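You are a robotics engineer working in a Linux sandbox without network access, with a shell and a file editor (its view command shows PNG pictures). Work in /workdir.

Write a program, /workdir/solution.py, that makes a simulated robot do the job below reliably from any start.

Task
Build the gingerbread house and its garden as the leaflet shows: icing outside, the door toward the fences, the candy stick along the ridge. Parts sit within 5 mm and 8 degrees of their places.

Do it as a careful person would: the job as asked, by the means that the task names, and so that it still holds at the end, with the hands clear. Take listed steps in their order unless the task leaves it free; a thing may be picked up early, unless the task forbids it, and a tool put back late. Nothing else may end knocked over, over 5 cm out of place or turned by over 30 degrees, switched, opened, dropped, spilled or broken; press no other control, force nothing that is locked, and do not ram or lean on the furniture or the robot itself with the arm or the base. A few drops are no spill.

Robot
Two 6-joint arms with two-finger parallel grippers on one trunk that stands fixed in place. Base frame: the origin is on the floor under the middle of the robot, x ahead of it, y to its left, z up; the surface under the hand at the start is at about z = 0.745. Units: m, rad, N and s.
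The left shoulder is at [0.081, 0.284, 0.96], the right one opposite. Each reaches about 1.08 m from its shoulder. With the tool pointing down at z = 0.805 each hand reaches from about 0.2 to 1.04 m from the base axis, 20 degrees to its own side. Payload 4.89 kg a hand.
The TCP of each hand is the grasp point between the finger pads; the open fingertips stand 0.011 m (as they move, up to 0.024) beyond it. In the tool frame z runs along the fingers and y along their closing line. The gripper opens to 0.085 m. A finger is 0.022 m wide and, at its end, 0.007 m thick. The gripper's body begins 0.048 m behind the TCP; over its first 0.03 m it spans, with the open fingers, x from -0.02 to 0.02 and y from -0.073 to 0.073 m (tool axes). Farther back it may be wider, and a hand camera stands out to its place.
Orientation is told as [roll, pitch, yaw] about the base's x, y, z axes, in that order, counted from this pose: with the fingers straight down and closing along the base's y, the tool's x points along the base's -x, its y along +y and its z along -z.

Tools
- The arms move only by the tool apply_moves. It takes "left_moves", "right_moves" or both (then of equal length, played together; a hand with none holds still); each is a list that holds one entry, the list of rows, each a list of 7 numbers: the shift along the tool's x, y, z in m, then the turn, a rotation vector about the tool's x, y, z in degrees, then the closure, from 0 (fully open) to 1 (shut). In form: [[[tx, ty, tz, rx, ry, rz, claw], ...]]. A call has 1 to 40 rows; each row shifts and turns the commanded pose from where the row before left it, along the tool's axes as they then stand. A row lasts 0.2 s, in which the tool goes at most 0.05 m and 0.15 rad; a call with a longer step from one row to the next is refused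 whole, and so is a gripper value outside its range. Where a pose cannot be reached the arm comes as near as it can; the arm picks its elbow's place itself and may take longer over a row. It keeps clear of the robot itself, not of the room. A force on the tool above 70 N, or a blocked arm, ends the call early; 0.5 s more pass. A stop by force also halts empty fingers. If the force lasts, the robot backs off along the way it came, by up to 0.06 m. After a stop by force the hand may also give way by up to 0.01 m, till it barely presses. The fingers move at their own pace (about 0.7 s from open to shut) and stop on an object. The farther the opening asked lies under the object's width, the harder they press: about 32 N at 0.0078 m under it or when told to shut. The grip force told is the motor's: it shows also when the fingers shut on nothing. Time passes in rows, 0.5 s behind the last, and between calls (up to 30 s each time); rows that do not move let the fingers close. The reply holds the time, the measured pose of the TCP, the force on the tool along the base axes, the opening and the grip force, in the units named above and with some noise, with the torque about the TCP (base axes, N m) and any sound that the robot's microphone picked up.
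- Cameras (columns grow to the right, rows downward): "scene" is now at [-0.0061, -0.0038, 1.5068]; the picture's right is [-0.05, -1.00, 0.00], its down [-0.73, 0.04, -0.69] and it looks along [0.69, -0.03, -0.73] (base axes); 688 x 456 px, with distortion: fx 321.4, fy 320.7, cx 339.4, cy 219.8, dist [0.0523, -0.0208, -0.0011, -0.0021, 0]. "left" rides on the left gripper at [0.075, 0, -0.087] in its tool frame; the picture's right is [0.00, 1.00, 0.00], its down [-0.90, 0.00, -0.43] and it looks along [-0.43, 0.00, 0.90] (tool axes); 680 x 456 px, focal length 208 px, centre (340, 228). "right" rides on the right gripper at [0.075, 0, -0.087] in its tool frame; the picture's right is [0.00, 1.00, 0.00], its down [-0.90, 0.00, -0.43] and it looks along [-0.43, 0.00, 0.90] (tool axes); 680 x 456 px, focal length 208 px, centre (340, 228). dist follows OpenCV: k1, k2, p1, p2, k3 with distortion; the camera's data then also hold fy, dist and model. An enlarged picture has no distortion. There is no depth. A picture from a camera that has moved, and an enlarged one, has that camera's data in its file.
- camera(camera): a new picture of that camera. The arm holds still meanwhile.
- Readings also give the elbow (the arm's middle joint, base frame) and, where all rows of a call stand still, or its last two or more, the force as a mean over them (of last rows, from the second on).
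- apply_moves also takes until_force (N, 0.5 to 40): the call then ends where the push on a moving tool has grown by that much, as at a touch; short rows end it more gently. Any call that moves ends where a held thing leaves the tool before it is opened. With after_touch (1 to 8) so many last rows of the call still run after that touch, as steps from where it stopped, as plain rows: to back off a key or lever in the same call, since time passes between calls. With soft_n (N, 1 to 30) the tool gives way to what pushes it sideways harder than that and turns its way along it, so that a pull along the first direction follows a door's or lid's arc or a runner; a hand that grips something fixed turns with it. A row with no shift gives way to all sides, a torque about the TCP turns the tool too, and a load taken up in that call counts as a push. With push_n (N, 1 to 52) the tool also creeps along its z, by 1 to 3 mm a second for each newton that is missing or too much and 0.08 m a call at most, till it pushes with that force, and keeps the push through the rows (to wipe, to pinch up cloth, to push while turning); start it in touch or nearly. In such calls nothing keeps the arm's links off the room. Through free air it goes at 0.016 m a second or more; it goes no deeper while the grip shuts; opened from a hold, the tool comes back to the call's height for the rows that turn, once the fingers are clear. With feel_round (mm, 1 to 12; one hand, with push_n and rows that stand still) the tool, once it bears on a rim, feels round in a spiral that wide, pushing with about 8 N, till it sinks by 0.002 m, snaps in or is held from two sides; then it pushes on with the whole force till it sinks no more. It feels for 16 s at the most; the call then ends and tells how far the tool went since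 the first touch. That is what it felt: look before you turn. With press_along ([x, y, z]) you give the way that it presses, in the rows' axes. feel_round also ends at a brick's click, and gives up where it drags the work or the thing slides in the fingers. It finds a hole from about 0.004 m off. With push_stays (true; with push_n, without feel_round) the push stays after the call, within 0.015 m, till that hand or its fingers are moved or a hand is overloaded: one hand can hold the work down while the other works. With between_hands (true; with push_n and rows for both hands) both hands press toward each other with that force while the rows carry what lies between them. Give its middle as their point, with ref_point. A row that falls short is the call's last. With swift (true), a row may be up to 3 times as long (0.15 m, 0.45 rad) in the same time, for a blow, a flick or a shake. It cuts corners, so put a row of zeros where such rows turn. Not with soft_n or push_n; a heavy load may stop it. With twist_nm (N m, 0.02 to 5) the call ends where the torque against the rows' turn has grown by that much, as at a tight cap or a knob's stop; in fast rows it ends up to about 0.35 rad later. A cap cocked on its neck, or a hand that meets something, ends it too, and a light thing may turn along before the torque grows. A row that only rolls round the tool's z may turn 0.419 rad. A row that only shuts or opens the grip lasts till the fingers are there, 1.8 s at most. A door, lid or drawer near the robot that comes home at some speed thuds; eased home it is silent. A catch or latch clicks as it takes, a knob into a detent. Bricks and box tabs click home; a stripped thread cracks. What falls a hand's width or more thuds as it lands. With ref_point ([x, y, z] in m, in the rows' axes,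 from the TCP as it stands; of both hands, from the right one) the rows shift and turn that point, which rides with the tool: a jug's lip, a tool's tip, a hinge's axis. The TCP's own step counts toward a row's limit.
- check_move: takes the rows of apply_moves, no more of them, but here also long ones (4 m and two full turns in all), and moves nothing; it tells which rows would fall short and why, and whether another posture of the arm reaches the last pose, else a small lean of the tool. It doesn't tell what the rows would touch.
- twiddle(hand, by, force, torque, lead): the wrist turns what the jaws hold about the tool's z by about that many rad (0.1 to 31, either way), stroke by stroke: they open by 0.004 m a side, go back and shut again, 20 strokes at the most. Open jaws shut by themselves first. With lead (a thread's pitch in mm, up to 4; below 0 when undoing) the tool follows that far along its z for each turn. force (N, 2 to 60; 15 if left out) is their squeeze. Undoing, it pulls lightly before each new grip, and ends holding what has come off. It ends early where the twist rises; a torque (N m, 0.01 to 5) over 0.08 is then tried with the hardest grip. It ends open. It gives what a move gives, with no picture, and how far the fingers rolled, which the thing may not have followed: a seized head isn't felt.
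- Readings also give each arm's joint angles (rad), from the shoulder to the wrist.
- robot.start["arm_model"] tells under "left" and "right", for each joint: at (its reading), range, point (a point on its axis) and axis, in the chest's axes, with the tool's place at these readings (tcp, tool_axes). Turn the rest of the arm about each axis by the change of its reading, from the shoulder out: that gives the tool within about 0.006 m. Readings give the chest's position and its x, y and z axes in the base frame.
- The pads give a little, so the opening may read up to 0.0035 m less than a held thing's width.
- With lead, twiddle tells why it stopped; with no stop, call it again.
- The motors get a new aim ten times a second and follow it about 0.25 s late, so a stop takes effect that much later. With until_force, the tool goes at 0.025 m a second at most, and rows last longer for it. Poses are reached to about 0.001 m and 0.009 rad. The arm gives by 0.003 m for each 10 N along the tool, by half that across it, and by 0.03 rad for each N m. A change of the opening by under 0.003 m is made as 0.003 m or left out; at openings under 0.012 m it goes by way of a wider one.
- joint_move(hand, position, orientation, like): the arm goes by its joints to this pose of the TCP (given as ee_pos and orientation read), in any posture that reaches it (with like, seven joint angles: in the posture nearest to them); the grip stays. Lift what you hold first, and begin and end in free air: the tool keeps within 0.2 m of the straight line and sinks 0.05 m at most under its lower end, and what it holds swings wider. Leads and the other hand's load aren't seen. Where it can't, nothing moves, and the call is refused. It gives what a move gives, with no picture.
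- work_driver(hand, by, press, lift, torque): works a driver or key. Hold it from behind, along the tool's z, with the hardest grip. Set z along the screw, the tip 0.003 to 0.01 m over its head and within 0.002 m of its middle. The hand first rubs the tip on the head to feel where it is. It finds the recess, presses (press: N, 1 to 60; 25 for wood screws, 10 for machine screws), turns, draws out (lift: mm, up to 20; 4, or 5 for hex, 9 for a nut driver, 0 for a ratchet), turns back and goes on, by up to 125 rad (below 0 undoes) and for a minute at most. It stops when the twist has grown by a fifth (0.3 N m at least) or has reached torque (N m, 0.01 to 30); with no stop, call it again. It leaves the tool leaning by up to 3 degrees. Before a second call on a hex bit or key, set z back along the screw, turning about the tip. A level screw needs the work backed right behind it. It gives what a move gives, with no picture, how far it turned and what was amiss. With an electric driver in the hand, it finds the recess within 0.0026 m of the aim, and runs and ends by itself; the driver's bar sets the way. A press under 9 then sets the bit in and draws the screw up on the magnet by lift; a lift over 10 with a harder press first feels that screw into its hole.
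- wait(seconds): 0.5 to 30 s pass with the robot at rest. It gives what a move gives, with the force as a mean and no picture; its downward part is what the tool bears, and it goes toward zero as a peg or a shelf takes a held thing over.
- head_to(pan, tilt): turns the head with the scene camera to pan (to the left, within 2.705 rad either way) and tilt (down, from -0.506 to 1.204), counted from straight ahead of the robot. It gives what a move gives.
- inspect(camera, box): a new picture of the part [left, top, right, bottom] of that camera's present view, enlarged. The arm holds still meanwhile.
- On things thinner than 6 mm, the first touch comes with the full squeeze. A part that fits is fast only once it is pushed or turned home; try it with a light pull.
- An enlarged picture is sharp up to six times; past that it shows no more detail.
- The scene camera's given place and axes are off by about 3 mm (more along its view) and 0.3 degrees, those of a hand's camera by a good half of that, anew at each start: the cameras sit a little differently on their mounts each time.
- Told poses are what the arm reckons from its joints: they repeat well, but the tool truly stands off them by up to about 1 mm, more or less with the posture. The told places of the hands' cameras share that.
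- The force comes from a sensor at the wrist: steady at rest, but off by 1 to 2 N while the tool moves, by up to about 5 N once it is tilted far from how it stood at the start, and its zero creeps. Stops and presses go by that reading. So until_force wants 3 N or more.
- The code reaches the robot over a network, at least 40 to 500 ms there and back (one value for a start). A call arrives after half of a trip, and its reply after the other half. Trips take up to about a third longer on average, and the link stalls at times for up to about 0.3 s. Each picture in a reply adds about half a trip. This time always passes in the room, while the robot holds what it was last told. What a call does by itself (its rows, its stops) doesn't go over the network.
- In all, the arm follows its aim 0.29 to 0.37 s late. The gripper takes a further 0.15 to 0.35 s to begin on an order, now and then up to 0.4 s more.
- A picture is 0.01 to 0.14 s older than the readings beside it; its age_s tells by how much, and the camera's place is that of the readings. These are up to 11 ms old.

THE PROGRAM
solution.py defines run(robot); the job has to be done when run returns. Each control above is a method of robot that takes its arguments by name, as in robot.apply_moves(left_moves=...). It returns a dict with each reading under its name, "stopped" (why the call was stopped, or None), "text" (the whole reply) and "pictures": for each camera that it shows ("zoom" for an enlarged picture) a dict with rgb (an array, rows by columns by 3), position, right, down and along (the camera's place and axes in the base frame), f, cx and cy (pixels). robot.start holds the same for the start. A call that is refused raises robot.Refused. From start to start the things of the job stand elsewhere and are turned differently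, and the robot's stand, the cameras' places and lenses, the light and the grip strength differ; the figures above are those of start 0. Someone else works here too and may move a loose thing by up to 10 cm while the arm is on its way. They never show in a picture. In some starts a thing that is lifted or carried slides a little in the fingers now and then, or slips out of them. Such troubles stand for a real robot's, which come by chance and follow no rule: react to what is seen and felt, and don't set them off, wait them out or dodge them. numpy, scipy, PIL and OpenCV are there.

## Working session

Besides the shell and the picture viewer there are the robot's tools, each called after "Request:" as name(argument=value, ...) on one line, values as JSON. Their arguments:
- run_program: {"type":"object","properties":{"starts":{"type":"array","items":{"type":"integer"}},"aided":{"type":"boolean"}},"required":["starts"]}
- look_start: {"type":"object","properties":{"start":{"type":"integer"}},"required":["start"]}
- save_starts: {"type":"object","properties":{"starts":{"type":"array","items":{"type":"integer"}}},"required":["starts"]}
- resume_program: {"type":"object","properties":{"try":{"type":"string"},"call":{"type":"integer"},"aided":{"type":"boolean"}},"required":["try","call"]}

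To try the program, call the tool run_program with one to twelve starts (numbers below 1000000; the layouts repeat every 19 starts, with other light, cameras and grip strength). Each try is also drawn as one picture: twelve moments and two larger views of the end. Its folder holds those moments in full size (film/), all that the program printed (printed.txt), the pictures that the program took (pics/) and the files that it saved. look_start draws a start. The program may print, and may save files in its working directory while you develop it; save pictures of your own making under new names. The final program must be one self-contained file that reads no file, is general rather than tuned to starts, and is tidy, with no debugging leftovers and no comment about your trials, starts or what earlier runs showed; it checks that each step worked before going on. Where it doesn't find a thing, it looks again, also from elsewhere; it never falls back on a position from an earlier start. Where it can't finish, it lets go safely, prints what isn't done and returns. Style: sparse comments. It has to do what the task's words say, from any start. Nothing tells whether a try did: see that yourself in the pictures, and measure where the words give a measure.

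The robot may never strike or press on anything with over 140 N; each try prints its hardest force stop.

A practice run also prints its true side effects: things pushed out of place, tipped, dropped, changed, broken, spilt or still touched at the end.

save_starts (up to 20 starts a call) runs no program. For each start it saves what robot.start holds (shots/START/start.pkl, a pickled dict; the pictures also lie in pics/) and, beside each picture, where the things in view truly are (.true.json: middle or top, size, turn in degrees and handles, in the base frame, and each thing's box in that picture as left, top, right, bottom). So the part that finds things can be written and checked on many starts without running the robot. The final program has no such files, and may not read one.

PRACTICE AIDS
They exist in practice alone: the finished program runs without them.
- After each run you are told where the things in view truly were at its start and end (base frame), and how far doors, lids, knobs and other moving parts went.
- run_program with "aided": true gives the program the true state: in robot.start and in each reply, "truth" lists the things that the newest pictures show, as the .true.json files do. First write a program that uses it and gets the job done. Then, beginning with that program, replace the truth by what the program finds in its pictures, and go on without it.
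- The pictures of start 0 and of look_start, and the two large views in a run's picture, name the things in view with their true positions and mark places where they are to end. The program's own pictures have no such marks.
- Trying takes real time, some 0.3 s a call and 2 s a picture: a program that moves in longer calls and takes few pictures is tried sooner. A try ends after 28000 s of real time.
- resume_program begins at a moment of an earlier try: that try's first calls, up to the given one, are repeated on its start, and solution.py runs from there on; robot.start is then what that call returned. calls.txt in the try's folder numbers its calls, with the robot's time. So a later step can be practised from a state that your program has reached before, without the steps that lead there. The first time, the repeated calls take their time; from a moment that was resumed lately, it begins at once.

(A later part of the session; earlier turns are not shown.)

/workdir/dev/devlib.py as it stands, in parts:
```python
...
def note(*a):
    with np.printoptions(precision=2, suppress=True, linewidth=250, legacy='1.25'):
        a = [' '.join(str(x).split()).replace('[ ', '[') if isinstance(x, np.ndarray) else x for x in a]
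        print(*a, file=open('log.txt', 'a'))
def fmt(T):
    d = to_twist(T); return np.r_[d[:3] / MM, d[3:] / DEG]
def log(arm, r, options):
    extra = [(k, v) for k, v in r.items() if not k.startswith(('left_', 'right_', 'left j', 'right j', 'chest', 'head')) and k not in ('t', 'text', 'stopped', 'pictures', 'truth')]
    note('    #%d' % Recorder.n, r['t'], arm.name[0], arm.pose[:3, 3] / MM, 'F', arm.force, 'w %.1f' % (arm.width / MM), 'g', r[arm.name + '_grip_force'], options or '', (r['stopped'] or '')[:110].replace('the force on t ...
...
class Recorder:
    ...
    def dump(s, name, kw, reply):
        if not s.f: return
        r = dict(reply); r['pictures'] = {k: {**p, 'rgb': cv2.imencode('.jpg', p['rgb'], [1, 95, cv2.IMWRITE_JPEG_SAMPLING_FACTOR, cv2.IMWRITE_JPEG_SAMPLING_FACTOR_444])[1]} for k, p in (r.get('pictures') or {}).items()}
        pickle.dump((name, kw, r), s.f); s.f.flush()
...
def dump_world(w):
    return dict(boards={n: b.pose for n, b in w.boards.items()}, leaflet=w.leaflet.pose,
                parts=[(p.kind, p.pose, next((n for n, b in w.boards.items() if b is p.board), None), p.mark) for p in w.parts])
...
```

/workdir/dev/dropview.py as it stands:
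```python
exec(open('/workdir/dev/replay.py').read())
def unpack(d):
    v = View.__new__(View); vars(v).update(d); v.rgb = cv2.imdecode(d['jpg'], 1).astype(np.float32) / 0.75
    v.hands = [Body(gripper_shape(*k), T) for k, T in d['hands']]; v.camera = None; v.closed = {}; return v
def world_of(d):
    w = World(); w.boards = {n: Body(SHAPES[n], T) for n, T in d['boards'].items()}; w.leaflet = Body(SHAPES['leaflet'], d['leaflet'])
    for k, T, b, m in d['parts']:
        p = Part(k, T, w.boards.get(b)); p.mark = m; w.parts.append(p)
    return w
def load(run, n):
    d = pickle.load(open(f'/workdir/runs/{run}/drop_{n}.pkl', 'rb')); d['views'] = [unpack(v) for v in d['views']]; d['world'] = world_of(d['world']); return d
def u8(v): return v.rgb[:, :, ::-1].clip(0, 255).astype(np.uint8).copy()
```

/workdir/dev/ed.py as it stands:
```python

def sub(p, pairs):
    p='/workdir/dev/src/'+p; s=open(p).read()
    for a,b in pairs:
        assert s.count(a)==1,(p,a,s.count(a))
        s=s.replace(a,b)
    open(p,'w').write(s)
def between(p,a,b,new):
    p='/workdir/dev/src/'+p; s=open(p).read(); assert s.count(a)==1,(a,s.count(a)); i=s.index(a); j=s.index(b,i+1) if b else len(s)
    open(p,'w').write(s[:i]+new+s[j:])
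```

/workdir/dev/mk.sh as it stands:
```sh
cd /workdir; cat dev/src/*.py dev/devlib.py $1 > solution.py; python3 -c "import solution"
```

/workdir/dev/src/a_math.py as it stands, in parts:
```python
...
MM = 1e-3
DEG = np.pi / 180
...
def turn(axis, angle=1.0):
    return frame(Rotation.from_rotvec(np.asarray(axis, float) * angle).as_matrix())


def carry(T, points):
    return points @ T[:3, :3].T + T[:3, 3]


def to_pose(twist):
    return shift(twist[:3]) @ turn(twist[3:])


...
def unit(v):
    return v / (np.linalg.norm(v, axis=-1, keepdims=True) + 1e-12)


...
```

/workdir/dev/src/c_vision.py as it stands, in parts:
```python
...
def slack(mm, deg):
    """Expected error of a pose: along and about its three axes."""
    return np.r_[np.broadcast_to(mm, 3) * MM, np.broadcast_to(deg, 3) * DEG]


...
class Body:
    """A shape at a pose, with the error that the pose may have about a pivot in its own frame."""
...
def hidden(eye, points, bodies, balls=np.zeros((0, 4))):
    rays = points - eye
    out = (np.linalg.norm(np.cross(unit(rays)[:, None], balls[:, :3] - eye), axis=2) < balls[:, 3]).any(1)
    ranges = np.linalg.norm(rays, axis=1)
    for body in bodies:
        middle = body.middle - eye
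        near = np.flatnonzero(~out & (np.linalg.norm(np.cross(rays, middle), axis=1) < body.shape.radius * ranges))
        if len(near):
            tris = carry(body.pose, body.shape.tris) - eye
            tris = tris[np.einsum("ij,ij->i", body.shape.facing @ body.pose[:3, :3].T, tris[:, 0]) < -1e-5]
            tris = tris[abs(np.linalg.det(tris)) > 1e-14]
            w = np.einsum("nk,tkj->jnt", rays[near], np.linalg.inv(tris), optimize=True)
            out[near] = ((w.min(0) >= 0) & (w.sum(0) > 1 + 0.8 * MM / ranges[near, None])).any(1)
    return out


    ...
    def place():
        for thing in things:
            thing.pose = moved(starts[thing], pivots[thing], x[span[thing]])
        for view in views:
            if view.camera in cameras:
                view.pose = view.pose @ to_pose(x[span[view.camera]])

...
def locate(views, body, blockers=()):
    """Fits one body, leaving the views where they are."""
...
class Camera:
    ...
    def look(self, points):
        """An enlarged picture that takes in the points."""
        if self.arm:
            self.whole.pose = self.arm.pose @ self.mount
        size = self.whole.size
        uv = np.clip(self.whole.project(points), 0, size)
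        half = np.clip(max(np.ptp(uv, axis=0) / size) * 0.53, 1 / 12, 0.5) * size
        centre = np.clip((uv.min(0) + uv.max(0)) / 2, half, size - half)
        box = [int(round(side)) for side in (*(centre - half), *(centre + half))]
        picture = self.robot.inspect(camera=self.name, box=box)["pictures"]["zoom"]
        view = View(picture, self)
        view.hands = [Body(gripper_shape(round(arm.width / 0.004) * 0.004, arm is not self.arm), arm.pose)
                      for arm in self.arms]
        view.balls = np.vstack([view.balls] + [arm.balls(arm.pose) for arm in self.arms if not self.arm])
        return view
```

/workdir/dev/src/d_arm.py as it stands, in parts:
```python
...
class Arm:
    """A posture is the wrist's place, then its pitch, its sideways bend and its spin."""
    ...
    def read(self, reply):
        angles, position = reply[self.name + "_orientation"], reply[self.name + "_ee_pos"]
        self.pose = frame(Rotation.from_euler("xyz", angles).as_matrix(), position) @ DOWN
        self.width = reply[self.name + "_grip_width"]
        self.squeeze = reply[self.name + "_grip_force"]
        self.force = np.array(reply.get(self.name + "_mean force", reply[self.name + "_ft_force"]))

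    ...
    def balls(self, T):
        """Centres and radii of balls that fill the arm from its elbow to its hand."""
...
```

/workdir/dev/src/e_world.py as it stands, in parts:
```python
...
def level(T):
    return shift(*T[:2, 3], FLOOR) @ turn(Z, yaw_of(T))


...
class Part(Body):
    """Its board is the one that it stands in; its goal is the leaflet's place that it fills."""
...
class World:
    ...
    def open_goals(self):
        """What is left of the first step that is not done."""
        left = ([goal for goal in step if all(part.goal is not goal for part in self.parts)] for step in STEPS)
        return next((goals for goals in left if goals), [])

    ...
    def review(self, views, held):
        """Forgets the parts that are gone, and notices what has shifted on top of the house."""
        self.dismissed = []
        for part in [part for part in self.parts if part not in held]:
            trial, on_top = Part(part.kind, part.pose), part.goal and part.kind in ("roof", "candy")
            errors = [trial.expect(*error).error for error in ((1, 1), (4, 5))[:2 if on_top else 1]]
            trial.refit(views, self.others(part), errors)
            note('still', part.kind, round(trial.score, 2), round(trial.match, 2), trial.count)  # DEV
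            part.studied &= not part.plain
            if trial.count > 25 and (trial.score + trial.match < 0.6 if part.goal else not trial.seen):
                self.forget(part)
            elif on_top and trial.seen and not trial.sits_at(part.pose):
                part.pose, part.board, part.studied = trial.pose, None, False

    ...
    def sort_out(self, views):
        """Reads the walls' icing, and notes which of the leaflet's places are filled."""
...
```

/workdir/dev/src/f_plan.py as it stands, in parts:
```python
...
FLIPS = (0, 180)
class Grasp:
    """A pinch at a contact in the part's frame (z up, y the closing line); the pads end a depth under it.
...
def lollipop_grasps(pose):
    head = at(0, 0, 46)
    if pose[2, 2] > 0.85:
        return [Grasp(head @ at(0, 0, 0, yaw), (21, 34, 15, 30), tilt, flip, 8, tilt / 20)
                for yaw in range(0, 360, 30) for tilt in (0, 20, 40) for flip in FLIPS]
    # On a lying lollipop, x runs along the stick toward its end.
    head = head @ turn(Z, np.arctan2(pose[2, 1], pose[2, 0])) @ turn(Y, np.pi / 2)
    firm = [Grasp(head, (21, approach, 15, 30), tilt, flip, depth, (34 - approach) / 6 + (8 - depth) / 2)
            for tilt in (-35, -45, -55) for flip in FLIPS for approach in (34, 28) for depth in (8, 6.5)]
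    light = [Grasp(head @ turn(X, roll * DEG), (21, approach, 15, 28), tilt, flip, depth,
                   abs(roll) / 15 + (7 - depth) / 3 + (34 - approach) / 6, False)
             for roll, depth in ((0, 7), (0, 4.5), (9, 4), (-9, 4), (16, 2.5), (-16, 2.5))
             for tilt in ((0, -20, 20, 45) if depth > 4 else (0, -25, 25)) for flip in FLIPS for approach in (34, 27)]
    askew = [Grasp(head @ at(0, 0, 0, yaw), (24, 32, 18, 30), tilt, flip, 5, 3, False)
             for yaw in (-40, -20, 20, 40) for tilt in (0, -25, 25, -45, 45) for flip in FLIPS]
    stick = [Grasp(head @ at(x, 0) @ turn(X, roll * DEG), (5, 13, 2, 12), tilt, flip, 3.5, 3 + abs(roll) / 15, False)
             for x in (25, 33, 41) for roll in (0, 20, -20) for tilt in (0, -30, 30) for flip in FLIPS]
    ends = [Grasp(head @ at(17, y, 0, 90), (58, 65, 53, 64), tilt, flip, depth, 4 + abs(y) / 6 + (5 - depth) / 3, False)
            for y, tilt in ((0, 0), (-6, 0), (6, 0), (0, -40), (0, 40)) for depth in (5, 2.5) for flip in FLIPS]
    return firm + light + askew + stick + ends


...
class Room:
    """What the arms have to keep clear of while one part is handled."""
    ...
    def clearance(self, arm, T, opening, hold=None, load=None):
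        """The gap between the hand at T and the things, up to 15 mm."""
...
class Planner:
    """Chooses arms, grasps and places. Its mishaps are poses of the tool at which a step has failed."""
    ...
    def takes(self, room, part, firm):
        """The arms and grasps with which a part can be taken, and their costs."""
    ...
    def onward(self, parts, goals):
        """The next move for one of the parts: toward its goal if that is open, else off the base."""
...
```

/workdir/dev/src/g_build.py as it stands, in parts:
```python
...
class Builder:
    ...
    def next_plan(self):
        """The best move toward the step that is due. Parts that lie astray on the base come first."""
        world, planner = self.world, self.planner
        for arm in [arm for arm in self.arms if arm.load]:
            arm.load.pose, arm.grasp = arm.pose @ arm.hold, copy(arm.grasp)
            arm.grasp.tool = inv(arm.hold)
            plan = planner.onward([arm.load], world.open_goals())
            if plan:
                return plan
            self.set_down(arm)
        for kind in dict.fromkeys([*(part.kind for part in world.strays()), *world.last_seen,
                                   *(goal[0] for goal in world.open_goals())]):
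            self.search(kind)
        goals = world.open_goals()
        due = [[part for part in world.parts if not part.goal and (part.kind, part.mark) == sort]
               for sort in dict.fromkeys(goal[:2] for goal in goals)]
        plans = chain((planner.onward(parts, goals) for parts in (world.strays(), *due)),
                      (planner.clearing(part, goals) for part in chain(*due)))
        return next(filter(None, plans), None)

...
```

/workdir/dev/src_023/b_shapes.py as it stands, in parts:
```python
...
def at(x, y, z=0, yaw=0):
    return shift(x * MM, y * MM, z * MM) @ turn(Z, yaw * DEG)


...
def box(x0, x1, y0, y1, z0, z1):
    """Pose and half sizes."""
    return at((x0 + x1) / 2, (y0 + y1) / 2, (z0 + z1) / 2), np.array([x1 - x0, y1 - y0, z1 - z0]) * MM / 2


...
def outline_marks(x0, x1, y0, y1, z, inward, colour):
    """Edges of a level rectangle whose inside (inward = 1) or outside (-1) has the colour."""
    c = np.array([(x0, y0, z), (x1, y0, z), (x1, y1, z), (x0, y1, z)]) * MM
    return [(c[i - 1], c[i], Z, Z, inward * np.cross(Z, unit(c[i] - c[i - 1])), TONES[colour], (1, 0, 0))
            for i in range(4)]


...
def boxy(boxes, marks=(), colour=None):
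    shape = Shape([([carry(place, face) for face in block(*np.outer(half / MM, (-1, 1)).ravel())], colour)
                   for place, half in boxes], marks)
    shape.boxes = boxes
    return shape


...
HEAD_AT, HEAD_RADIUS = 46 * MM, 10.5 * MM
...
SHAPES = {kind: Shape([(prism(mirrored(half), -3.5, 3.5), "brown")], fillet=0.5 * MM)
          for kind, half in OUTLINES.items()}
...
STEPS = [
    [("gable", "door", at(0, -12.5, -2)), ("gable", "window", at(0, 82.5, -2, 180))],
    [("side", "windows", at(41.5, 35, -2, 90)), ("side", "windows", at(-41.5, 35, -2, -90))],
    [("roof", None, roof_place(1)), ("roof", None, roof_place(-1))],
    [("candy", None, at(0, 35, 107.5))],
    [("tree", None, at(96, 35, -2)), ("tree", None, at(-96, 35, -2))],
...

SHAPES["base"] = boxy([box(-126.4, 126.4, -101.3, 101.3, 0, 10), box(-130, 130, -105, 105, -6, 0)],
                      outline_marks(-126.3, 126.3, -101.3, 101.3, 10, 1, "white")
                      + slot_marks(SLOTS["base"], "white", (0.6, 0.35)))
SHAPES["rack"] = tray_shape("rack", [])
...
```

```bash
cd /workdir; cat > /tmp/e2.py <<'EOF'
exec(open('/workdir/dev/ed.py').read())
sub('b_shapes.py', [('''SHAPES["base"] = boxy([box(-126.4, 126.4, -101.3, 101.3, 0, 10), box(-130, 130, -105, 105, -6, 0)],
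                      outline_marks(-126.3, 126.3, -101.3, 101.3, 10, 1, "white")
''', '''SHAPES["base"] = boxy([box(-125.9, 125.9, -100.8, 100.8, -2.4, 10), box(-130, 130, -105, 105, -6, -2.4)],
                      outline_marks(-126.3, 126.3, -101.3, 101.3, 10, 1, "white")
                      + outline_marks(-126, 126, -100.9, 100.9, -2.3, -1, "brown")
''')])
sub('c_vision.py', [('''    out = (np.linalg.norm(np.cross(unit(rays)[:, None], balls[:, :3] - eye), axis=2) < balls[:, 3]).any(1)
    ranges = np.linalg.norm(rays, axis=1)
''', '''    ranges, centres = np.linalg.norm(rays, axis=1), balls[:, :3] - eye
    nearest = np.clip(unit(rays) @ centres.T, 0, ranges[:, None])[..., None] * unit(rays)[:, None]
    out = (np.linalg.norm(nearest - centres, axis=2) < balls[:, 3]).any(1)
'''),
('''        view.balls = np.vstack([view.balls] + [arm.balls(arm.pose) for arm in self.arms if not self.arm])
''', '''        view.balls = np.vstack([arm.balls(arm.pose) for arm in self.arms if arm is not self.arm])
''')])
sub('f_plan.py', [('''    stick = [Grasp(head @ at(x, 0) @ turn(X, roll * DEG), (5, 13, 2, 12), tilt, flip, 3.5, 3 + abs(roll) / 15, False)
             for x in (25, 33, 41) for roll in (0, 20, -20) for tilt in (0, -30, 30) for flip in FLIPS]
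''', ''), ('askew + stick + ends', 'askew + ends')])
EOF
python3 /tmp/e2.py; sed -i "s/^M = .*/M = {'old': model([]), 'both': SHAPES['base']}/" dev/t28.py; python3 dev/t28.py 024_start6 022_start1 022_start8 024_start9 021_start3 022_start10
```

```text
024_start6 old mean [-0.39 -0.15 -0.05 -0.01  0.01  0.01  0.93] sd [0.84 0.3  0.18] max 2.7 8 min score 0.77
024_start6 both mean [-0.02 -0.16 -0.05 -0.01  0.01  0.01  0.94] sd [0.29 0.3  0.19] max 1.1 0 min score 0.82
022_start1 old mean [-0.43 -0.12  0.08  0.01 -0.02  0.03  0.97] sd [1.02 0.39 0.22] max 2.4 10 min score 0.83
022_start1 both mean [-0.25 -0.12  0.07  0.01 -0.02  0.03  0.96] sd [1.01 0.42 0.21] max 2.6 8 min score 0.81
022_start8 old mean [ 0.13  0.14 -0.    0.02 -0.01 -0.03  0.97] sd [0.55 0.55 0.24] max 1.9 3 min score 0.85
022_start8 both mean [ 0.14  0.14 -0.01  0.02 -0.01 -0.02  0.96] sd [0.56 0.56 0.24] max 1.9 3 min score 0.83
024_start9 old mean [-0.18 -0.17  0.03  0.01 -0.02  0.02  0.97] sd [0.48 0.32 0.16] max 1.2 0 min score 0.86
024_start9 both mean [-0.18 -0.19  0.03  0.01 -0.02  0.02  0.96] sd [0.5  0.33 0.16] max 1.2 0 min score 0.79
021_start3 old mean [ 0.46 -0.06 -0.02 -0.    0.01 -0.01  0.96] sd [0.85 0.36 0.2 ] max 2.2 5 min score 0.88
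021_start3 both mean [ 0.39 -0.08 -0.03 -0.   -0.   -0.01  0.96] sd [0.7  0.36 0.19] max 2.2 4 min score 0.85
022_start10 old mean [ 0.07  0.01  0.04 -0.    0.   -0.    0.97] sd [0.57 0.46 0.15] max 1.3 0 min score 0.86
022_start10 both mean [ 0.08  0.01  0.04 -0.    0.    0.    0.97] sd [0.57 0.47 0.15] max 1.3 0 min score 0.77
```

```bash
cd /workdir; cat > dev/t30.py <<'EOF'
exec(open('/workdir/dev/dropview.py').read())
for run in sys.argv[1:]:
    d = pickle.load(open(f'/workdir/dev/base_{run}.pkl', 'rb')); w = world_of(d['world']); B = level(w.boards['base'].pose)
    for c in d['cases']:
        if not c['tag'].startswith('placed'): continue
        v = unpack(c['views'][0]); blockers = [Body(SHAPES[k], B @ T) for k, T in c['placed']]
        t = locate([v], Body(SHAPES['base'], B, slack((1.2, 1.2, 0.5), (0.1, 0.1, 0.36))), blockers)
        tool = v.hands[v.name == 'right'].pose
        print(c['n'], c['tag'], v.name, 'world', (t.pose - B)[:3, 3] / MM, 'tool', tool[:3, :3].T @ (t.pose - B)[:3, 3] / MM, 'toolx', tool[:3, 0], round(t.score, 2))
EOF
python3 dev/t30.py 022_start1 021_start3; grep calib runs/022_start1/log.txt | cut -c1-260
```

```text
60 placed_gable left world [-0.14 -0.56  0.1 ] tool [-0.57 -0.12 -0.1 ] toolx [ 0.05  1.   -0.  ] 0.99
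91 placed_gable left world [-0.58 -0.27 -0.04] tool [0.29 0.57 0.04] toolx [-0.04 -1.   -0.01] 0.99
125 placed_side left world [-0.19 -0.32  0.08] tool [ 0.18 -0.33 -0.08] toolx [-1.    0.04 -0.  ] 0.98
158 placed_side left world [-0.88 -0.67 -0.06] tool [-0.85  0.71  0.08] toolx [ 1.   -0.05 -0.01] 0.98
202 placed_roof right world [0.28 1.72 0.33] tool [-0.21  1.44  1.02] toolx [-1.    0.04  0.  ] 0.98
230 placed_roof right world [ 0.05 -0.13  0.2 ] tool [ 0.21 -0.06 -0.11] toolx [-0.05 -0.86  0.51] 0.97
257 placed_candy right world [-0.34  0.51 -0.14] tool [-0.37 -0.5   0.14] toolx [ 1.   -0.05  0.01] 0.98
294 placed_tree left world [-0.71 -0.54  0.12] tool [-0.57 -0.69 -0.12] toolx [0.05 1.   0.01] 0.96
325 placed_tree left world [ 0.07 -0.59 -0.04] tool [-0.58  0.09  0.05] toolx [ 0.04  1.   -0.01] 0.9
357 placed_man left world [-0.3   0.22  0.11] tool [-0.22  0.31 -0.05] toolx [-0.04 -0.96 -0.26] 0.98
462 placed_lollipop right world [0.82 2.19 0.37] tool [-1.61  0.46  1.67] toolx [-0.3  -0.48 -0.82] 0.88
63 placed_gable left world [0.48 0.89 0.  ] tool [-0.86 -0.54 -0.01] toolx [ 0.06 -1.    0.  ] 1.0
95 placed_gable left world [ 0.22  0.74 -0.1 ] tool [0.72 0.27 0.1 ] toolx [-0.06  1.   -0.  ] 1.0
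128 placed_side left world [ 0.13  0.66 -0.18] tool [ 0.16 -0.65  0.18] toolx [ 1.    0.05 -0.01] 0.97
161 placed_side left world [ 0.5   0.77 -0.07] tool [-0.55  0.73  0.07] toolx [-1.   -0.06 -0.  ] 0.96
191 placed_roof right world [-0.04 -1.4   0.3 ] tool [-0.12  1.18  0.8 ] toolx [ 1.    0.05 -0.  ] 0.97
219 placed_roof right world [-0.64  0.3   0.33] tool [-0.62 -0.47  0.02] toolx [1.   0.06 0.  ] 0.9
246 placed_candy right world [-0.17 -0.66  0.  ] tool [-0.22  0.65  0.  ] toolx [ 1.    0.06 -0.  ] 1.0
279 placed_tree left world [ 0.35  0.84 -0.09] tool [-0.81 -0.41  0.1 ] toolx [ 0.07 -1.   -0.  ] 0.99
310 placed_tree right world [-0.44 -0.27  0.01] tool [ 0.25  0.45 -0.01] toolx [ 0.06 -1.    0.  ] 0.92
344 placed_man left world [ 0.32  0.46 -0.07] tool [ 0.44  0.35 -0.04] toolx [-0.06  0.97 -0.24] 0.97
calib [(array([698.98, -57.62, 749.76,   0.  ,  -0.05, -92.47]), 1.0), (array([702.59, -58.2 , 749.76,  -0.05,  -0.05, -92.47]), 1.0), (array([701.63, -61.35, 749.83,  -0.07,  -0.01, -92.46]), 1.0)]
calib [700.75 -59.22 751. -0. -0. -92.46] 1.0 [0.94 1.31 -8.95 -0.11 -0.1 -0.1 ] [-2.16 -0.32 -1.52 0.03 0.04 0.01]
calib [(array([701.93, -57.75, 752.09,   0.03,  -0.03, -92.4 ]), 1.0), (array([701.77, -59.28, 752.17,  -0.01,  -0.1 , -92.39]), 1.0), (array([700.09, -58.63, 752.29,  -0.06,  -0.01, -92.37]), 1.0)]
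calib [700.95 -58.78 751. -0. -0. -92.43] 1.0 [0.84 0.94 -9.05 -0.12 -0.12 -0.11] [0.81 -0.41 1.11 0.06 0.01 0.06]
```

```bash
cd /workdir; cat > /tmp/e3.py <<'EOF'
exec(open('/workdir/dev/ed.py').read())
sub('g_build.py', [('''        goals = world.open_goals()
        due =''', '''        goals = world.open_goals()
        pickle.dump(dump_world(world), open('w%03d.pkl' % Recorder.n, 'wb'))  # DEV
        due =''')])
EOF
python3 /tmp/e3.py; cat >> dev/dropview.py <<'EOF'
class Fake:
    start = {f'{s}_{k}': v for s in ('left', 'right') for k, v in dict(orientation=[0, 0, 0], ee_pos=[0.6, 0, 1], grip_width=0.085, grip_force=0, ft_force=[0, 0, 0]).items()}
def planner_of(w):
    for p in w.parts: p.plain = False
    w.sort_out([]); return Planner(w, [Arm(Fake, 'left'), Arm(Fake, 'right')], np.array([0, 0, 1.5]))
def built(w, n, keep=()):
    """the first n parts in their places"""
    w.parts = list(keep)
    for k, m, T in list(chain(*STEPS))[:n]:
        p = Part(k, w.boards['base'].pose @ T, w.boards['base']); p.mark = m; w.parts.append(p)
def tell(plan):
    if not plan: return None
    return ' '.join(map(str, (plan.part.kind, plan.arm.name, round(plan.cost, 1), fmt(plan.grasp.tool), plan.grasp.width.round(3), plan.grasp.approach.round(3), 'FINAL' if plan.place.final else 'rest', fmt(plan.place.local), [round(np.arccos(min(1, -(T @ plan.grasp.tool)[2, 2])) / DEG) for T in (plan.part.pose, plan.place.pose)])))
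EOF
cat > dev/t31.py <<'EOF'
exec(open('/workdir/dev/dropview.py').read())
w = world_of(pickle.load(open('/workdir/dev/base_024_start6.pkl', 'rb'))['world'])
v = np.array([702.73, 133.53, 763.07, -96.16, 50.42, 92.88]); pop = Part('lollipop', to_pose(np.r_[v[:3] * MM, v[3:] * DEG]))
built(w, 11, [pop] + [p for p in w.parts if p.kind == 'fence']); P = planner_of(w)
print(inv(w.boards['rack'].pose) @ pop.pose, carry(inv(w.boards['rack'].pose) @ pop.pose, np.array([0, 0, HEAD_AT])))
t = time.time(); print(tell(P.onward([pop], w.open_goals())), time.time() - t)
room = Room(w, pop)
for arm, g, c in sorted(P.takes(room, pop, False), key=lambda t: t[2])[:14]: print(arm.name, round(c, 1), g.firm, g.width, g.approach, fmt(g.tool), round(room.clearance(arm, pop.pose @ g.tool, g.approach) / MM, 1))
EOF
python3 dev/t31.py
```

```text
[[ 0.04  0.54 -0.84  0.13]
 [ 0.02 -0.84 -0.54  0.02]
 [-1.    0.01 -0.04  0.01]
 [ 0.    0.    0.    1.  ]] [ 0.1  -0.    0.01]
lollipop left 14.3 [-21.39  -3.33  41.87  81.61  46.29 127.79] 0.024 0.032 rest [ 97.66 -23.    23.18 109.03  56.33 -81.89] [23, 16] 15.319843053817749
left 3.7 False 0.024 0.032 [-21.39  -3.33  41.87  81.61  46.29 127.79] 3.6
left 4.0 False 0.024 0.032 [-21.34   3.59  50.13 121.23  27.71  77.04] 3.2
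right 4.0 False 0.024 0.032 [-21.34   3.59  50.13 121.23  27.71  77.04] 3.2
right 4.0 False 0.024 0.032 [-21.34   3.59  50.13 -25.08 109.7  -40.12] 3.2
left 4.5 False 0.024 0.032 [-19.76  -5.77  38.98  59.91  52.31 144.17] 4.8
left 4.8 False 0.024 0.032 [-19.68   6.01  53.02 130.99  19.33  54.08] 4.6
right 4.8 False 0.024 0.032 [-19.68   6.01  53.02 130.99  19.33  54.08] 4.6
right 4.8 False 0.024 0.032 [-19.68   6.01  53.02 -18.95 128.37 -46.87] 4.6
left 5.0 False 0.024 0.032 [-21.38  -1.71  40.94  89.91  24.59 140.97] 1.4
right 5.0 False 0.024 0.032 [-21.38  -1.71  40.94  89.91  24.59 140.97] 1.4
left 5.0 False 0.024 0.032 [-21.38  -1.71  40.94 -17.6   64.37 -11.65] 1.4
right 5.0 False 0.024 0.032 [-21.38  -1.71  40.94 -17.6   64.37 -11.65] 1.4
left 5.7 False 0.024 0.032 [-19.74  -3.01  37.39  65.08  27.47 156.89] 1.9
left 5.7 False 0.024 0.032 [-19.74  -3.01  37.39 -18.82  44.59  -8.19] 1.9
```

```bash
cd /workdir; cat > dev/sab.py <<'EOF'


SAB = dict(p=0.3, done=set(), armed=False, rng=None)
_put, _follow = Builder.put, Arm.follow
def put(self, plan):
    if SAB['rng'] is None: SAB['rng'] = np.random.default_rng(int(abs(self.robot.start['left_ee_pos'][0]) * 1e5) + 1)
    if self.most not in SAB['done'] and plan.place.final:
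        SAB['done'].add(self.most); SAB['armed'] = SAB['rng'].random() < SAB['p']
    return _put(self, plan)
def follow(self, poses, **options):
    if SAB['armed'] and self.load and len(poses) > 4:
        SAB['armed'] = False; k = SAB['rng'].integers(1, len(poses) - 2)
        _follow(self, poses[:k]); self.opening = self.grasp.approach
        note('SABOTAGE', self.load.kind, k, len(poses), (self.pose @ self.hold)[:3, 3] / MM)
        _follow(self, [self.pose] + poses[k:k + 2]); return True
    return _follow(self, poses, **options)
Builder.put, Arm.follow = put, follow
EOF
cat > dev/dg.sh <<'EOF'
# digest: only what is unusual
for r in "$@"; do echo "== $r"; grep -E "^(PLAN|TROUBLE|SAB|study|SURVEY|  rethink|over \([^0]|over \(0, [^0])|SLID" /workdir/runs/$r/log.txt | awk '/^PLAN/{ if ($0 ~ /FINAL/) {printf "[%s %s]\n", $2, $4} else print $1,$2,$3,$4,"rest",$(NF-1),$NF; next} /^study/{print $1,$2,$3,$4,$5,"|",$(NF-8),$(NF-7); next} /^sight/{print "slid",$3,$4,$5,$NF; next} {print}' | tr '\n' ';' | sed 's/;TROUBLE/\nTROUBLE/g; s/;SAB/\nSAB/g' | cut -c1-${W:-900}; echo; done
EOF
sh dev/mk.sh dev/sab.py
```

```text
(no output)
```

Request:
run_program(starts=[13,14,16,17])

```text
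start 13: the program crashed; ended at 144 s after 85 calls; force stops 0; side effects: none; picture: runs/025_start13/film.png
truly, at the start (base frame, m): slotted house base middle [0.716, -0.121, 0.753], turned -3.0 degrees; door gable middle [0.676, 0.258, 0.802], turned -84.0 degrees; window gable middle [0.74, 0.264, 0.802], turned -84.0 degrees; gingerbread side middle [0.611, 0.251, 0.778], turned -84.0 degrees; gingerbread side middle [0.546, 0.245, 0.778], turned -84.0 degrees; gingerbread tree middle [0.754, 0.13, 0.79], turned -84.0 degrees; gingerbread tree middle [0.689, 0.123, 0.79], turned -84.0 degrees; red lollipop middle [0.663, 0.089, 0.762], turned -141.0 degrees; red lollipop middle [0.538, 0.019, 0.756], turned 170.0 degrees; gingerbread man middle [0.624, 0.117, 0.784], turned -84.0 degrees; gingerbread fence middle [0.54, -0.346, 0.769], turned -85.0 degrees; gingerbread fence middle [0.549, -0.451, 0.769], turned -85.0 degrees; gingerbread roof middle [0.673, -0.317, 0.761], turned -85.0 degrees; gingerbread roof middle [0.682, -0.421, 0.761], turned -85.0 degrees; candy stick middle [0.688, -0.497, 0.765], turned -85.0 degrees; roof board middle [0.634, -0.398, 0.755], turned -85.0 degrees
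truly, at the end (base frame, m): slotted house base middle [0.716, -0.121, 0.753], turned -3.0 degrees; door gable middle [0.715, -0.133, 0.8], turned -3.0 degrees; window gable middle [0.698, 0.171, 0.787], turned -84.0 degrees; gingerbread side middle [0.611, 0.251, 0.778], turned -84.0 degrees; gingerbread side middle [0.546, 0.245, 0.778], turned -84.0 degrees; gingerbread tree middle [0.754, 0.13, 0.79], turned -84.0 degrees; gingerbread tree middle [0.684, 0.123, 0.79], turned -84.0 degrees; red lollipop middle [0.663, 0.089, 0.762], turned -141.0 degrees; red lollipop middle [0.538, 0.019, 0.756], turned 170.0 degrees; gingerbread man middle [0.624, 0.117, 0.784], turned -84.0 degrees; gingerbread fence middle [0.54, -0.346, 0.769], turned -85.0 degrees; gingerbread fence middle [0.549, -0.451, 0.769], turned -85.0 degrees; gingerbread roof middle [0.673, -0.317, 0.761], turned -85.0 degrees; gingerbread roof middle [0.682, -0.421, 0.761], turned -85.0 degrees; candy stick middle [0.688, -0.497, 0.765], turned -85.0 degrees; roof board middle [0.634, -0.398, 0.755], turned -85.0 degrees
Looking again: a gable slipped out of the fingers.
Traceback (most recent call last):
  File "solution.py", line 1955, in run
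    Builder(robot).build()
    ~~~~~~~~~~~~~~~~~~~~^^
  File "solution.py", line 1939, in build
    if self.advance():
       ~~~~~~~~~~~~^^
  File "solution.py", line 1919, in advance
    self.survey()
    ~~~~~~~~~~~^^
  File "solution.py", line 1667, in survey
    world.find_parts(tiles + sides)
    ~~~~~~~~~~~~~~~~^^^^^^^^^^^^^^^
  File "solution.py", line 1157, in find_parts
    self.parts += [best] * (best.seen and not known and (colour != "brown" or best.score > 0.58))
                  ~~~~~~~^~~~~~~~~~~~~~~~~~~~~~~~~~~~~~~~~~~~~~~~~~~~~~~~~~~~~~~~~~~~~~~~~~~~~~~~
TypeError: can't multiply sequence by non-int of type 'numpy.bool'

start 14: the program crashed; ended at 145 s after 86 calls; force stops 0; side effects: none; picture: runs/025_start14/film.png
truly, at the start (base frame, m): slotted house base middle [0.757, -0.158, 0.753], turned -90.0 degrees; door gable middle [0.685, 0.195, 0.802], turned -90.0 degrees; window gable middle [0.75, 0.195, 0.802], turned -90.0 degrees; gingerbread side middle [0.62, 0.195, 0.778], turned -90.0 degrees; gingerbread side middle [0.555, 0.195, 0.778], turned -90.0 degrees; gingerbread tree middle [0.75, 0.06, 0.79], turned -90.0 degrees; gingerbread tree middle [0.685, 0.06, 0.79], turned -90.0 degrees; red lollipop middle [0.536, 0.109, 0.764], turned -44.0 degrees; red lollipop middle [0.515, -0.019, 0.756], turned 117.0 degrees; gingerbread man middle [0.62, 0.06, 0.784], turned -90.0 degrees; gingerbread fence middle [0.583, -0.38, 0.769], turned -96.0 degrees; gingerbread fence middle [0.572, -0.485, 0.769], turned -96.0 degrees; gingerbread roof middle [0.719, -0.377, 0.761], turned -96.0 degrees; gingerbread roof middle [0.708, -0.482, 0.761], turned -96.0 degrees; candy stick middle [0.7, -0.557, 0.765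], turned -96.0 degrees; gable board middle [0.65, 0.145, 0.753], turned -90.0 degrees
truly, at the end (base frame, m): slotted house base middle [0.757, -0.158, 0.753], turned -90.0 degrees; door gable middle [0.745, -0.158, 0.8], turned -91.0 degrees; window gable middle [0.782, 0.124, 0.761], turned -54.0 degrees; gingerbread side middle [0.62, 0.195, 0.778], turned -90.0 degrees; gingerbread side middle [0.555, 0.195, 0.778], turned -90.0 degrees; gingerbread tree middle [0.745, 0.048, 0.791], turned -87.0 degrees; gingerbread tree middle [0.685, 0.06, 0.79], turned -90.0 degrees; red lollipop middle [0.536, 0.109, 0.764], turned -44.0 degrees; red lollipop middle [0.515, -0.019, 0.756], turned 117.0 degrees; gingerbread man middle [0.62, 0.06, 0.784], turned -90.0 degrees; gingerbread fence middle [0.583, -0.38, 0.769], turned -96.0 degrees; gingerbread fence middle [0.572, -0.485, 0.769], turned -96.0 degrees; gingerbread roof middle [0.719, -0.377, 0.761], turned -96.0 degrees; gingerbread roof middle [0.708, -0.482, 0.761], turned -96.0 degrees; candy stick middle [0.7, -0.557, 0.765], turned -96.0 degrees; roof board middle [0.666, -0.45, 0.755], turned -96.0 degrees
Looking again: a gable slipped out of the fingers.
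Traceback (most recent call last):
  File "solution.py", line 1955, in run
    Builder(robot).build()
    ~~~~~~~~~~~~~~~~~~~~^^
  File "solution.py", line 1939, in build
    if self.advance():
       ~~~~~~~~~~~~^^
  File "solution.py", line 1919, in advance
    self.survey()
    ~~~~~~~~~~~^^
  File "solution.py", line 1667, in survey
    world.find_parts(tiles + sides)
    ~~~~~~~~~~~~~~~~^^^^^^^^^^^^^^^
  File "solution.py", line 1157, in find_parts
    self.parts += [best] * (best.seen and not known and (colour != "brown" or best.score > 0.58))
                  ~~~~~~~^~~~~~~~~~~~~~~~~~~~~~~~~~~~~~~~~~~~~~~~~~~~~~~~~~~~~~~~~~~~~~~~~~~~~~~~
TypeError: can't multiply sequence by non-int of type 'numpy.bool'

start 16: the program crashed; ended at 142 s after 93 calls; force stops 0; side effects: none; picture: runs/025_start16/film.png
truly, at the start (base frame, m): slotted house base middle [0.694, -0.019, 0.753], turned -90.0 degrees; door gable middle [0.757, 0.375, 0.802], turned -91.0 degrees; window gable middle [0.822, 0.373, 0.802], turned -91.0 degrees; gingerbread side middle [0.692, 0.376, 0.778], turned -91.0 degrees; gingerbread side middle [0.627, 0.378, 0.778], turned -91.0 degrees; gingerbread tree middle [0.819, 0.238, 0.79], turned -91.0 degrees; gingerbread tree middle [0.754, 0.24, 0.79], turned -91.0 degrees; red lollipop middle [0.749, 0.155, 0.756], turned 78.0 degrees; red lollipop middle [0.607, 0.211, 0.762], turned -156.0 degrees; gingerbread man middle [0.689, 0.241, 0.784], turned -91.0 degrees; gingerbread fence middle [0.624, -0.237, 0.769], turned -91.0 degrees; gingerbread fence middle [0.622, -0.342, 0.769], turned -91.0 degrees; gingerbread roof middle [0.759, -0.221, 0.761], turned -91.0 degrees; gingerbread roof middle [0.758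, -0.326, 0.761], turned -91.0 degrees; candy stick middle [0.756, -0.402, 0.765], turned -91.0 degrees; roof board middle [0.713, -0.298, 0.755], turned -91.0 degrees
truly, at the end (base frame, m): slotted house base middle [0.694, -0.019, 0.753], turned -90.0 degrees; door gable middle [0.681, -0.019, 0.8], turned -89.0 degrees; window gable middle [0.757, 0.177, 0.76], turned 32.0 degrees; gingerbread side middle [0.692, 0.376, 0.778], turned -91.0 degrees; gingerbread side middle [0.627, 0.378, 0.778], turned -91.0 degrees; gingerbread tree middle [0.819, 0.238, 0.79], turned -91.0 degrees; gingerbread tree middle [0.754, 0.241, 0.79], turned -93.0 degrees; red lollipop middle [0.624, 0.169, 0.753], turned 171.0 degrees; red lollipop middle [0.604, 0.211, 0.762], turned -159.0 degrees; gingerbread man middle [0.689, 0.241, 0.784], turned -91.0 degrees; gingerbread fence middle [0.624, -0.237, 0.769], turned -91.0 degrees; gingerbread fence middle [0.622, -0.342, 0.769], turned -91.0 degrees; gingerbread roof middle [0.759, -0.221, 0.761], turned -91.0 degrees; gingerbread roof middle [0.758, -0.326, 0.761], turned -91.0 degrees; candy stick middle [0.756, -0.402, 0.765], turned -91.0 degrees; gable board middle [0.721, 0.325, 0.753], turned -91.0 degrees
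Looking again: a gable slipped out of the fingers.
Traceback (most recent call last):
  File "solution.py", line 1955, in run
    Builder(robot).build()
    ~~~~~~~~~~~~~~~~~~~~^^
  File "solution.py", line 1939, in build
    if self.advance():
       ~~~~~~~~~~~~^^
  File "solution.py", line 1919, in advance
    self.survey()
    ~~~~~~~~~~~^^
  File "solution.py", line 1667, in survey
    world.find_parts(tiles + sides)
    ~~~~~~~~~~~~~~~~^^^^^^^^^^^^^^^
  File "solution.py", line 1157, in find_parts
    self.parts += [best] * (best.seen and not known and (colour != "brown" or best.score > 0.58))
                  ~~~~~~~^~~~~~~~~~~~~~~~~~~~~~~~~~~~~~~~~~~~~~~~~~~~~~~~~~~~~~~~~~~~~~~~~~~~~~~~
TypeError: can't multiply sequence by non-int of type 'numpy.bool'

start 17: the program crashed; ended at 419 s after 248 calls; force stops 0; side effects: gb roof0 is still touched; picture: runs/025_start17/film.png
truly, at the start (base frame, m): slotted house base middle [0.725, -0.05, 0.753], turned -90.0 degrees; door gable middle [0.755, 0.33, 0.802], turned -92.0 degrees; window gable middle [0.82, 0.328, 0.802], turned -92.0 degrees; gingerbread side middle [0.69, 0.332, 0.778], turned -92.0 degrees; gingerbread side middle [0.625, 0.334, 0.778], turned -92.0 degrees; gingerbread tree middle [0.815, 0.193, 0.79], turned -92.0 degrees; gingerbread tree middle [0.75, 0.195, 0.79], turned -92.0 degrees; red lollipop middle [0.721, 0.184, 0.762], turned -2.0 degrees; red lollipop middle [0.608, 0.114, 0.756], turned -89.0 degrees; gingerbread man middle [0.685, 0.197, 0.784], turned -92.0 degrees; gingerbread fence middle [0.589, -0.306, 0.769], turned -87.0 degrees; gingerbread fence middle [0.595, -0.411, 0.769], turned -87.0 degrees; gingerbread roof middle [0.723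, -0.28, 0.761], turned -87.0 degrees; gingerbread roof middle [0.729, -0.385, 0.761], turned -87.0 degrees; candy stick middle [0.733, -0.461, 0.765], turned -87.0 degrees; roof board middle [0.683, -0.361, 0.755], turned -87.0 degrees
truly, at the end (base frame, m): slotted house base middle [0.725, -0.05, 0.753], turned -90.0 degrees; door gable middle [0.712, -0.05, 0.8], turned -90.0 degrees; window gable middle [0.806, -0.05, 0.801], turned 90.0 degrees; gingerbread side middle [0.76, -0.09, 0.777], turned 0.0 degrees; gingerbread side middle [0.76, -0.009, 0.776], turned -180.0 degrees; gingerbread tree middle [0.815, 0.193, 0.79], turned -92.0 degrees; gingerbread tree middle [0.75, 0.195, 0.79], turned -92.0 degrees; red lollipop middle [0.721, 0.184, 0.762], turned -2.0 degrees; red lollipop middle [0.608, 0.114, 0.756], turned -89.0 degrees; gingerbread man middle [0.685, 0.197, 0.784], turned -92.0 degrees; gingerbread fence middle [0.589, -0.306, 0.769], turned -87.0 degrees; gingerbread fence middle [0.595, -0.411, 0.769], turned -87.0 degrees; gingerbread roof middle [0.639, -0.403, 0.911], turned -90.0 degrees; gingerbread roof middle [0.776, -0.155, 0.775], turned -15.0 degrees; candy stick middle [0.733, -0.461, 0.765], turned -87.0 degrees; roof board middle [0.683, -0.361, 0.755], turned -87.0 degrees
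Looking again: a roof slipped out of the fingers.
Looking again: a board is not where it was.
Traceback (most recent call last):
  File "solution.py", line 1955, in run
    Builder(robot).build()
    ~~~~~~~~~~~~~~~~~~~~^^
  File "solution.py", line 1939, in build
    if self.advance():
       ~~~~~~~~~~~~^^
  File "solution.py", line 1919, in advance
    self.survey()
    ~~~~~~~~~~~^^
  File "solution.py", line 1667, in survey
    world.find_parts(tiles + sides)
    ~~~~~~~~~~~~~~~~^^^^^^^^^^^^^^^
  File "solution.py", line 1157, in find_parts
    self.parts += [best] * (best.seen and not known and (colour != "brown" or best.score > 0.58))
                  ~~~~~~~^~~~~~~~~~~~~~~~~~~~~~~~~~~~~~~~~~~~~~~~~~~~~~~~~~~~~~~~~~~~~~~~~~~~~~~~
TypeError: can't multiply sequence by non-int of type 'numpy.bool'
```

```bash
cd /workdir; python3 - <<'EOF'
exec(open('/workdir/dev/ed.py').read())
sub('e_world.py', [('''                    self.parts += [best] * (best.seen and not known and (colour != "brown" or best.score > 0.58))
''', '''                    if best.seen and not known and (colour != "brown" or best.score > 0.58):
                        self.parts.append(best)
'''), ('part.studied &= not part.plain', 'part.studied = part.studied and not part.plain')])
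EOF
sed -n '/^SAB/,$p' runs/025_start17/log.txt | grep -v -E "^(     try|still|icing|slot)" | cut -c1-190
```

```text
SABOTAGE roof 16 28 [757.06 -198.17 826.17]
    #211 361.3 r [756.9 -190.3 856.8] F [-1.1 -0.3 0.8] w 28.1 g 0.0   
    #213 363.9 r [756.9 -190.6 856.6] F [-1.14 -0.26 0.72] w 22.8 g 0.1   
TROUBLE a roof slipped out of the fingers
    #214 368.0 r [489.9 -440.5 1098.6] F [-1.2 0.3 0.3] w 22.8 g 0.0   
  board [0.9 0.4 0.12 -0.01 -0. -0.11] 0.76 1350 [-0.57 -2.37 -0.01 -0.07] [-0.96 0.52 0.07 -0.05]
  board [0.72 -0.24 0.86 0.06 -0.16 0.06] 1.0 993
  board [-0.32 0.72 -0.99 0.09 -0.09 -0.05] 0.93 440
leaflet [907.35 -132.35 751. -0. -0. -80.64] 0.5813953488372093
loose roof green [915.63 -502.24 761. ] [916.5 -501.5 756.2] [0.05 0. 1. ] 0.16 0.07 254
loose roof green [767.99 -192.34 761. ] [769.86 -192.76 756.21] [-0.02 -0.03 1. ] 0.6 0.6 254
SURVEY missing {} placed 4
    #222 378.9 r [782.9 -135. 889.4] F [-1.3 0.6 -0.2] w 22.8 g 0.0   
    #224 385.5 r [797.8 -246. 890.6] F [-1.9 1. 0. ] w 22.8 g 0.1   
  rethink roof 0.28 0.65 -> 0.91 0.87 [-9.1 4.25 16.72 -0.27 -179.24 1.15]
study roof [753.81 -189.73 757.19] [-0. 0.02 -1. ] 0.91 0.87 595 [0.15 0.29 0.45 0.39 0.48 0.24]
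PLAN roof right 1.7 [0. 0. 32.97 127.28 127.28 0. ] 0.028 0.023 to FINAL [26.87 36.5 74.13 68.88 0. 166.3 ] lean [1, 45]
    #226 393.8 r [723.2 -279.1 902. ] F [-0.8 1. 0.7] w 28.1 g 0.0   
  board [0.2 -0.54 -0.14 -0.04 0.04 0. ] 0.82 551 [0.65 -0.06 -0.03 -0.01] [-1.94 -0.08 0.05 -0.05]
fetch roof [723.22 -281.02 750.24 0.46 -0.29 93.06] 0.69 0.79 657
    #230 399.9 r [723.1 -281.6 807.6] F [-0.3 0.7 0.5] w 28.1 g 0.1 {'until_force': 6}  
  board [0.04 0.02 0.1 0.01 0.02 -0.04] 0.82 475 [0.52 -0.22 -0.02 -0. ] [-2.21 0.13 0.02 -0.06]
fetch roof [723.16 -281.16 750.41 0.47 -0.28 93.07] 0.67 0.78 600
    #234 403.3 r [723.1 -281.5 790.1] F [-0.39 1.25 0.11] w 28.1 g 0.1 {'until_force': 5}  
    #235 405.7 r [723.1 -281.3 783.7] F [-0.19 0.47 0. ] w 28.1 g 0.2 {'until_force': 4}  
    #236 407.2 r [723.2 -281.3 783.8] F [-0.16 0.5 0.11] w 14.8 g 10.9   
hold [-0.03 -0.13 0.42 -0.19 -0.3 0.19]
    #237 408.8 r [723.6 -281.4 799.6] F [-0.6 0.7 -1.4] w 14.8 g 10.3   
    #238 411.7 r [761.4 -100.2 893.9] F [-1.6 -1.3 0.3] w 14.8 g 10.5   
  board [-0.15 -0.22 0.19 -0.05 0.05 -0.08] 0.62 846 [-0.64 0.34 0.01 0.03] [-0.62 -1.64 0.05 -0.09]
TROUBLE a board is not where it was
    #242 416.9 r [639.6 -419.4 927.1] F [-0.7 -0.2 0.4] w 14.8 g 10.7   
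  board [0. 0.06 -0.03 -0.03 -0.02 -0. ] 0.69 924 [-0.55 -2.18 -0. -0.07] [-2.49 0.36 0.05 -0. ]
  board [-0.01 -0.01 0.04 0. 0. 0. ] 1.0 996
  board [0.07 0.63 -0. 0.04 -0.06 -0.06] 0.99 407
leaflet [906.89 -132.35 751. -0. -0. -80.66] 0.5813953488372093
loose roof green [925.02 -520.14 761. ] [923.52 -520.36 754.91] [0.08 0. 1. ] 0.25 0.11 213
loose roof green [947.75 -493. 761. ] [946.56 -491.61 753.19] [-0.01 -0.01 1. ] 0.2 0.11 245
loose roof green [441.57 -241.62 761. ] [438.51 -241.33 754.23] [0.04 0.03 1. ] 0.25 0.36 170
loose roof brown [490.22 -381.54 755. ] [459.75 -381.59 788.9 ] [-0.79 -0.03 -0.62] 0.7 0.32 103
loose roof brown [782.39 -161.85 771. ] [777.2 -154.56 773.65] [0.09 0.46 -0.88] 0.71 0.97 284
```

```bash
cd /workdir; ls runs/025_start17/ | tail -12; python3 - <<'EOF'
import cv2,numpy as np,glob
ims=[]
for n in ('s225_study_roof','s241_lost'):
    a=cv2.imread(f'runs/025_start17/{n}.jpg'); ims.append(np.hstack([a[:456],a[456:,:680]]))
cv2.imwrite('v/a.png',cv2.resize(np.vstack(ims),None,fx=0.9,fy=0.9,interpolation=cv2.INTER_AREA))
EOF
```

```text
s220_survey.jpg
s225_study_roof.jpg
s229_fetch_roof.jpg
s233_fetch_roof.jpg
s241_lost.jpg
solution.py
w028.pkl
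w060.pkl
w095.pkl
w132.pkl
w197.pkl
w225.pkl
```

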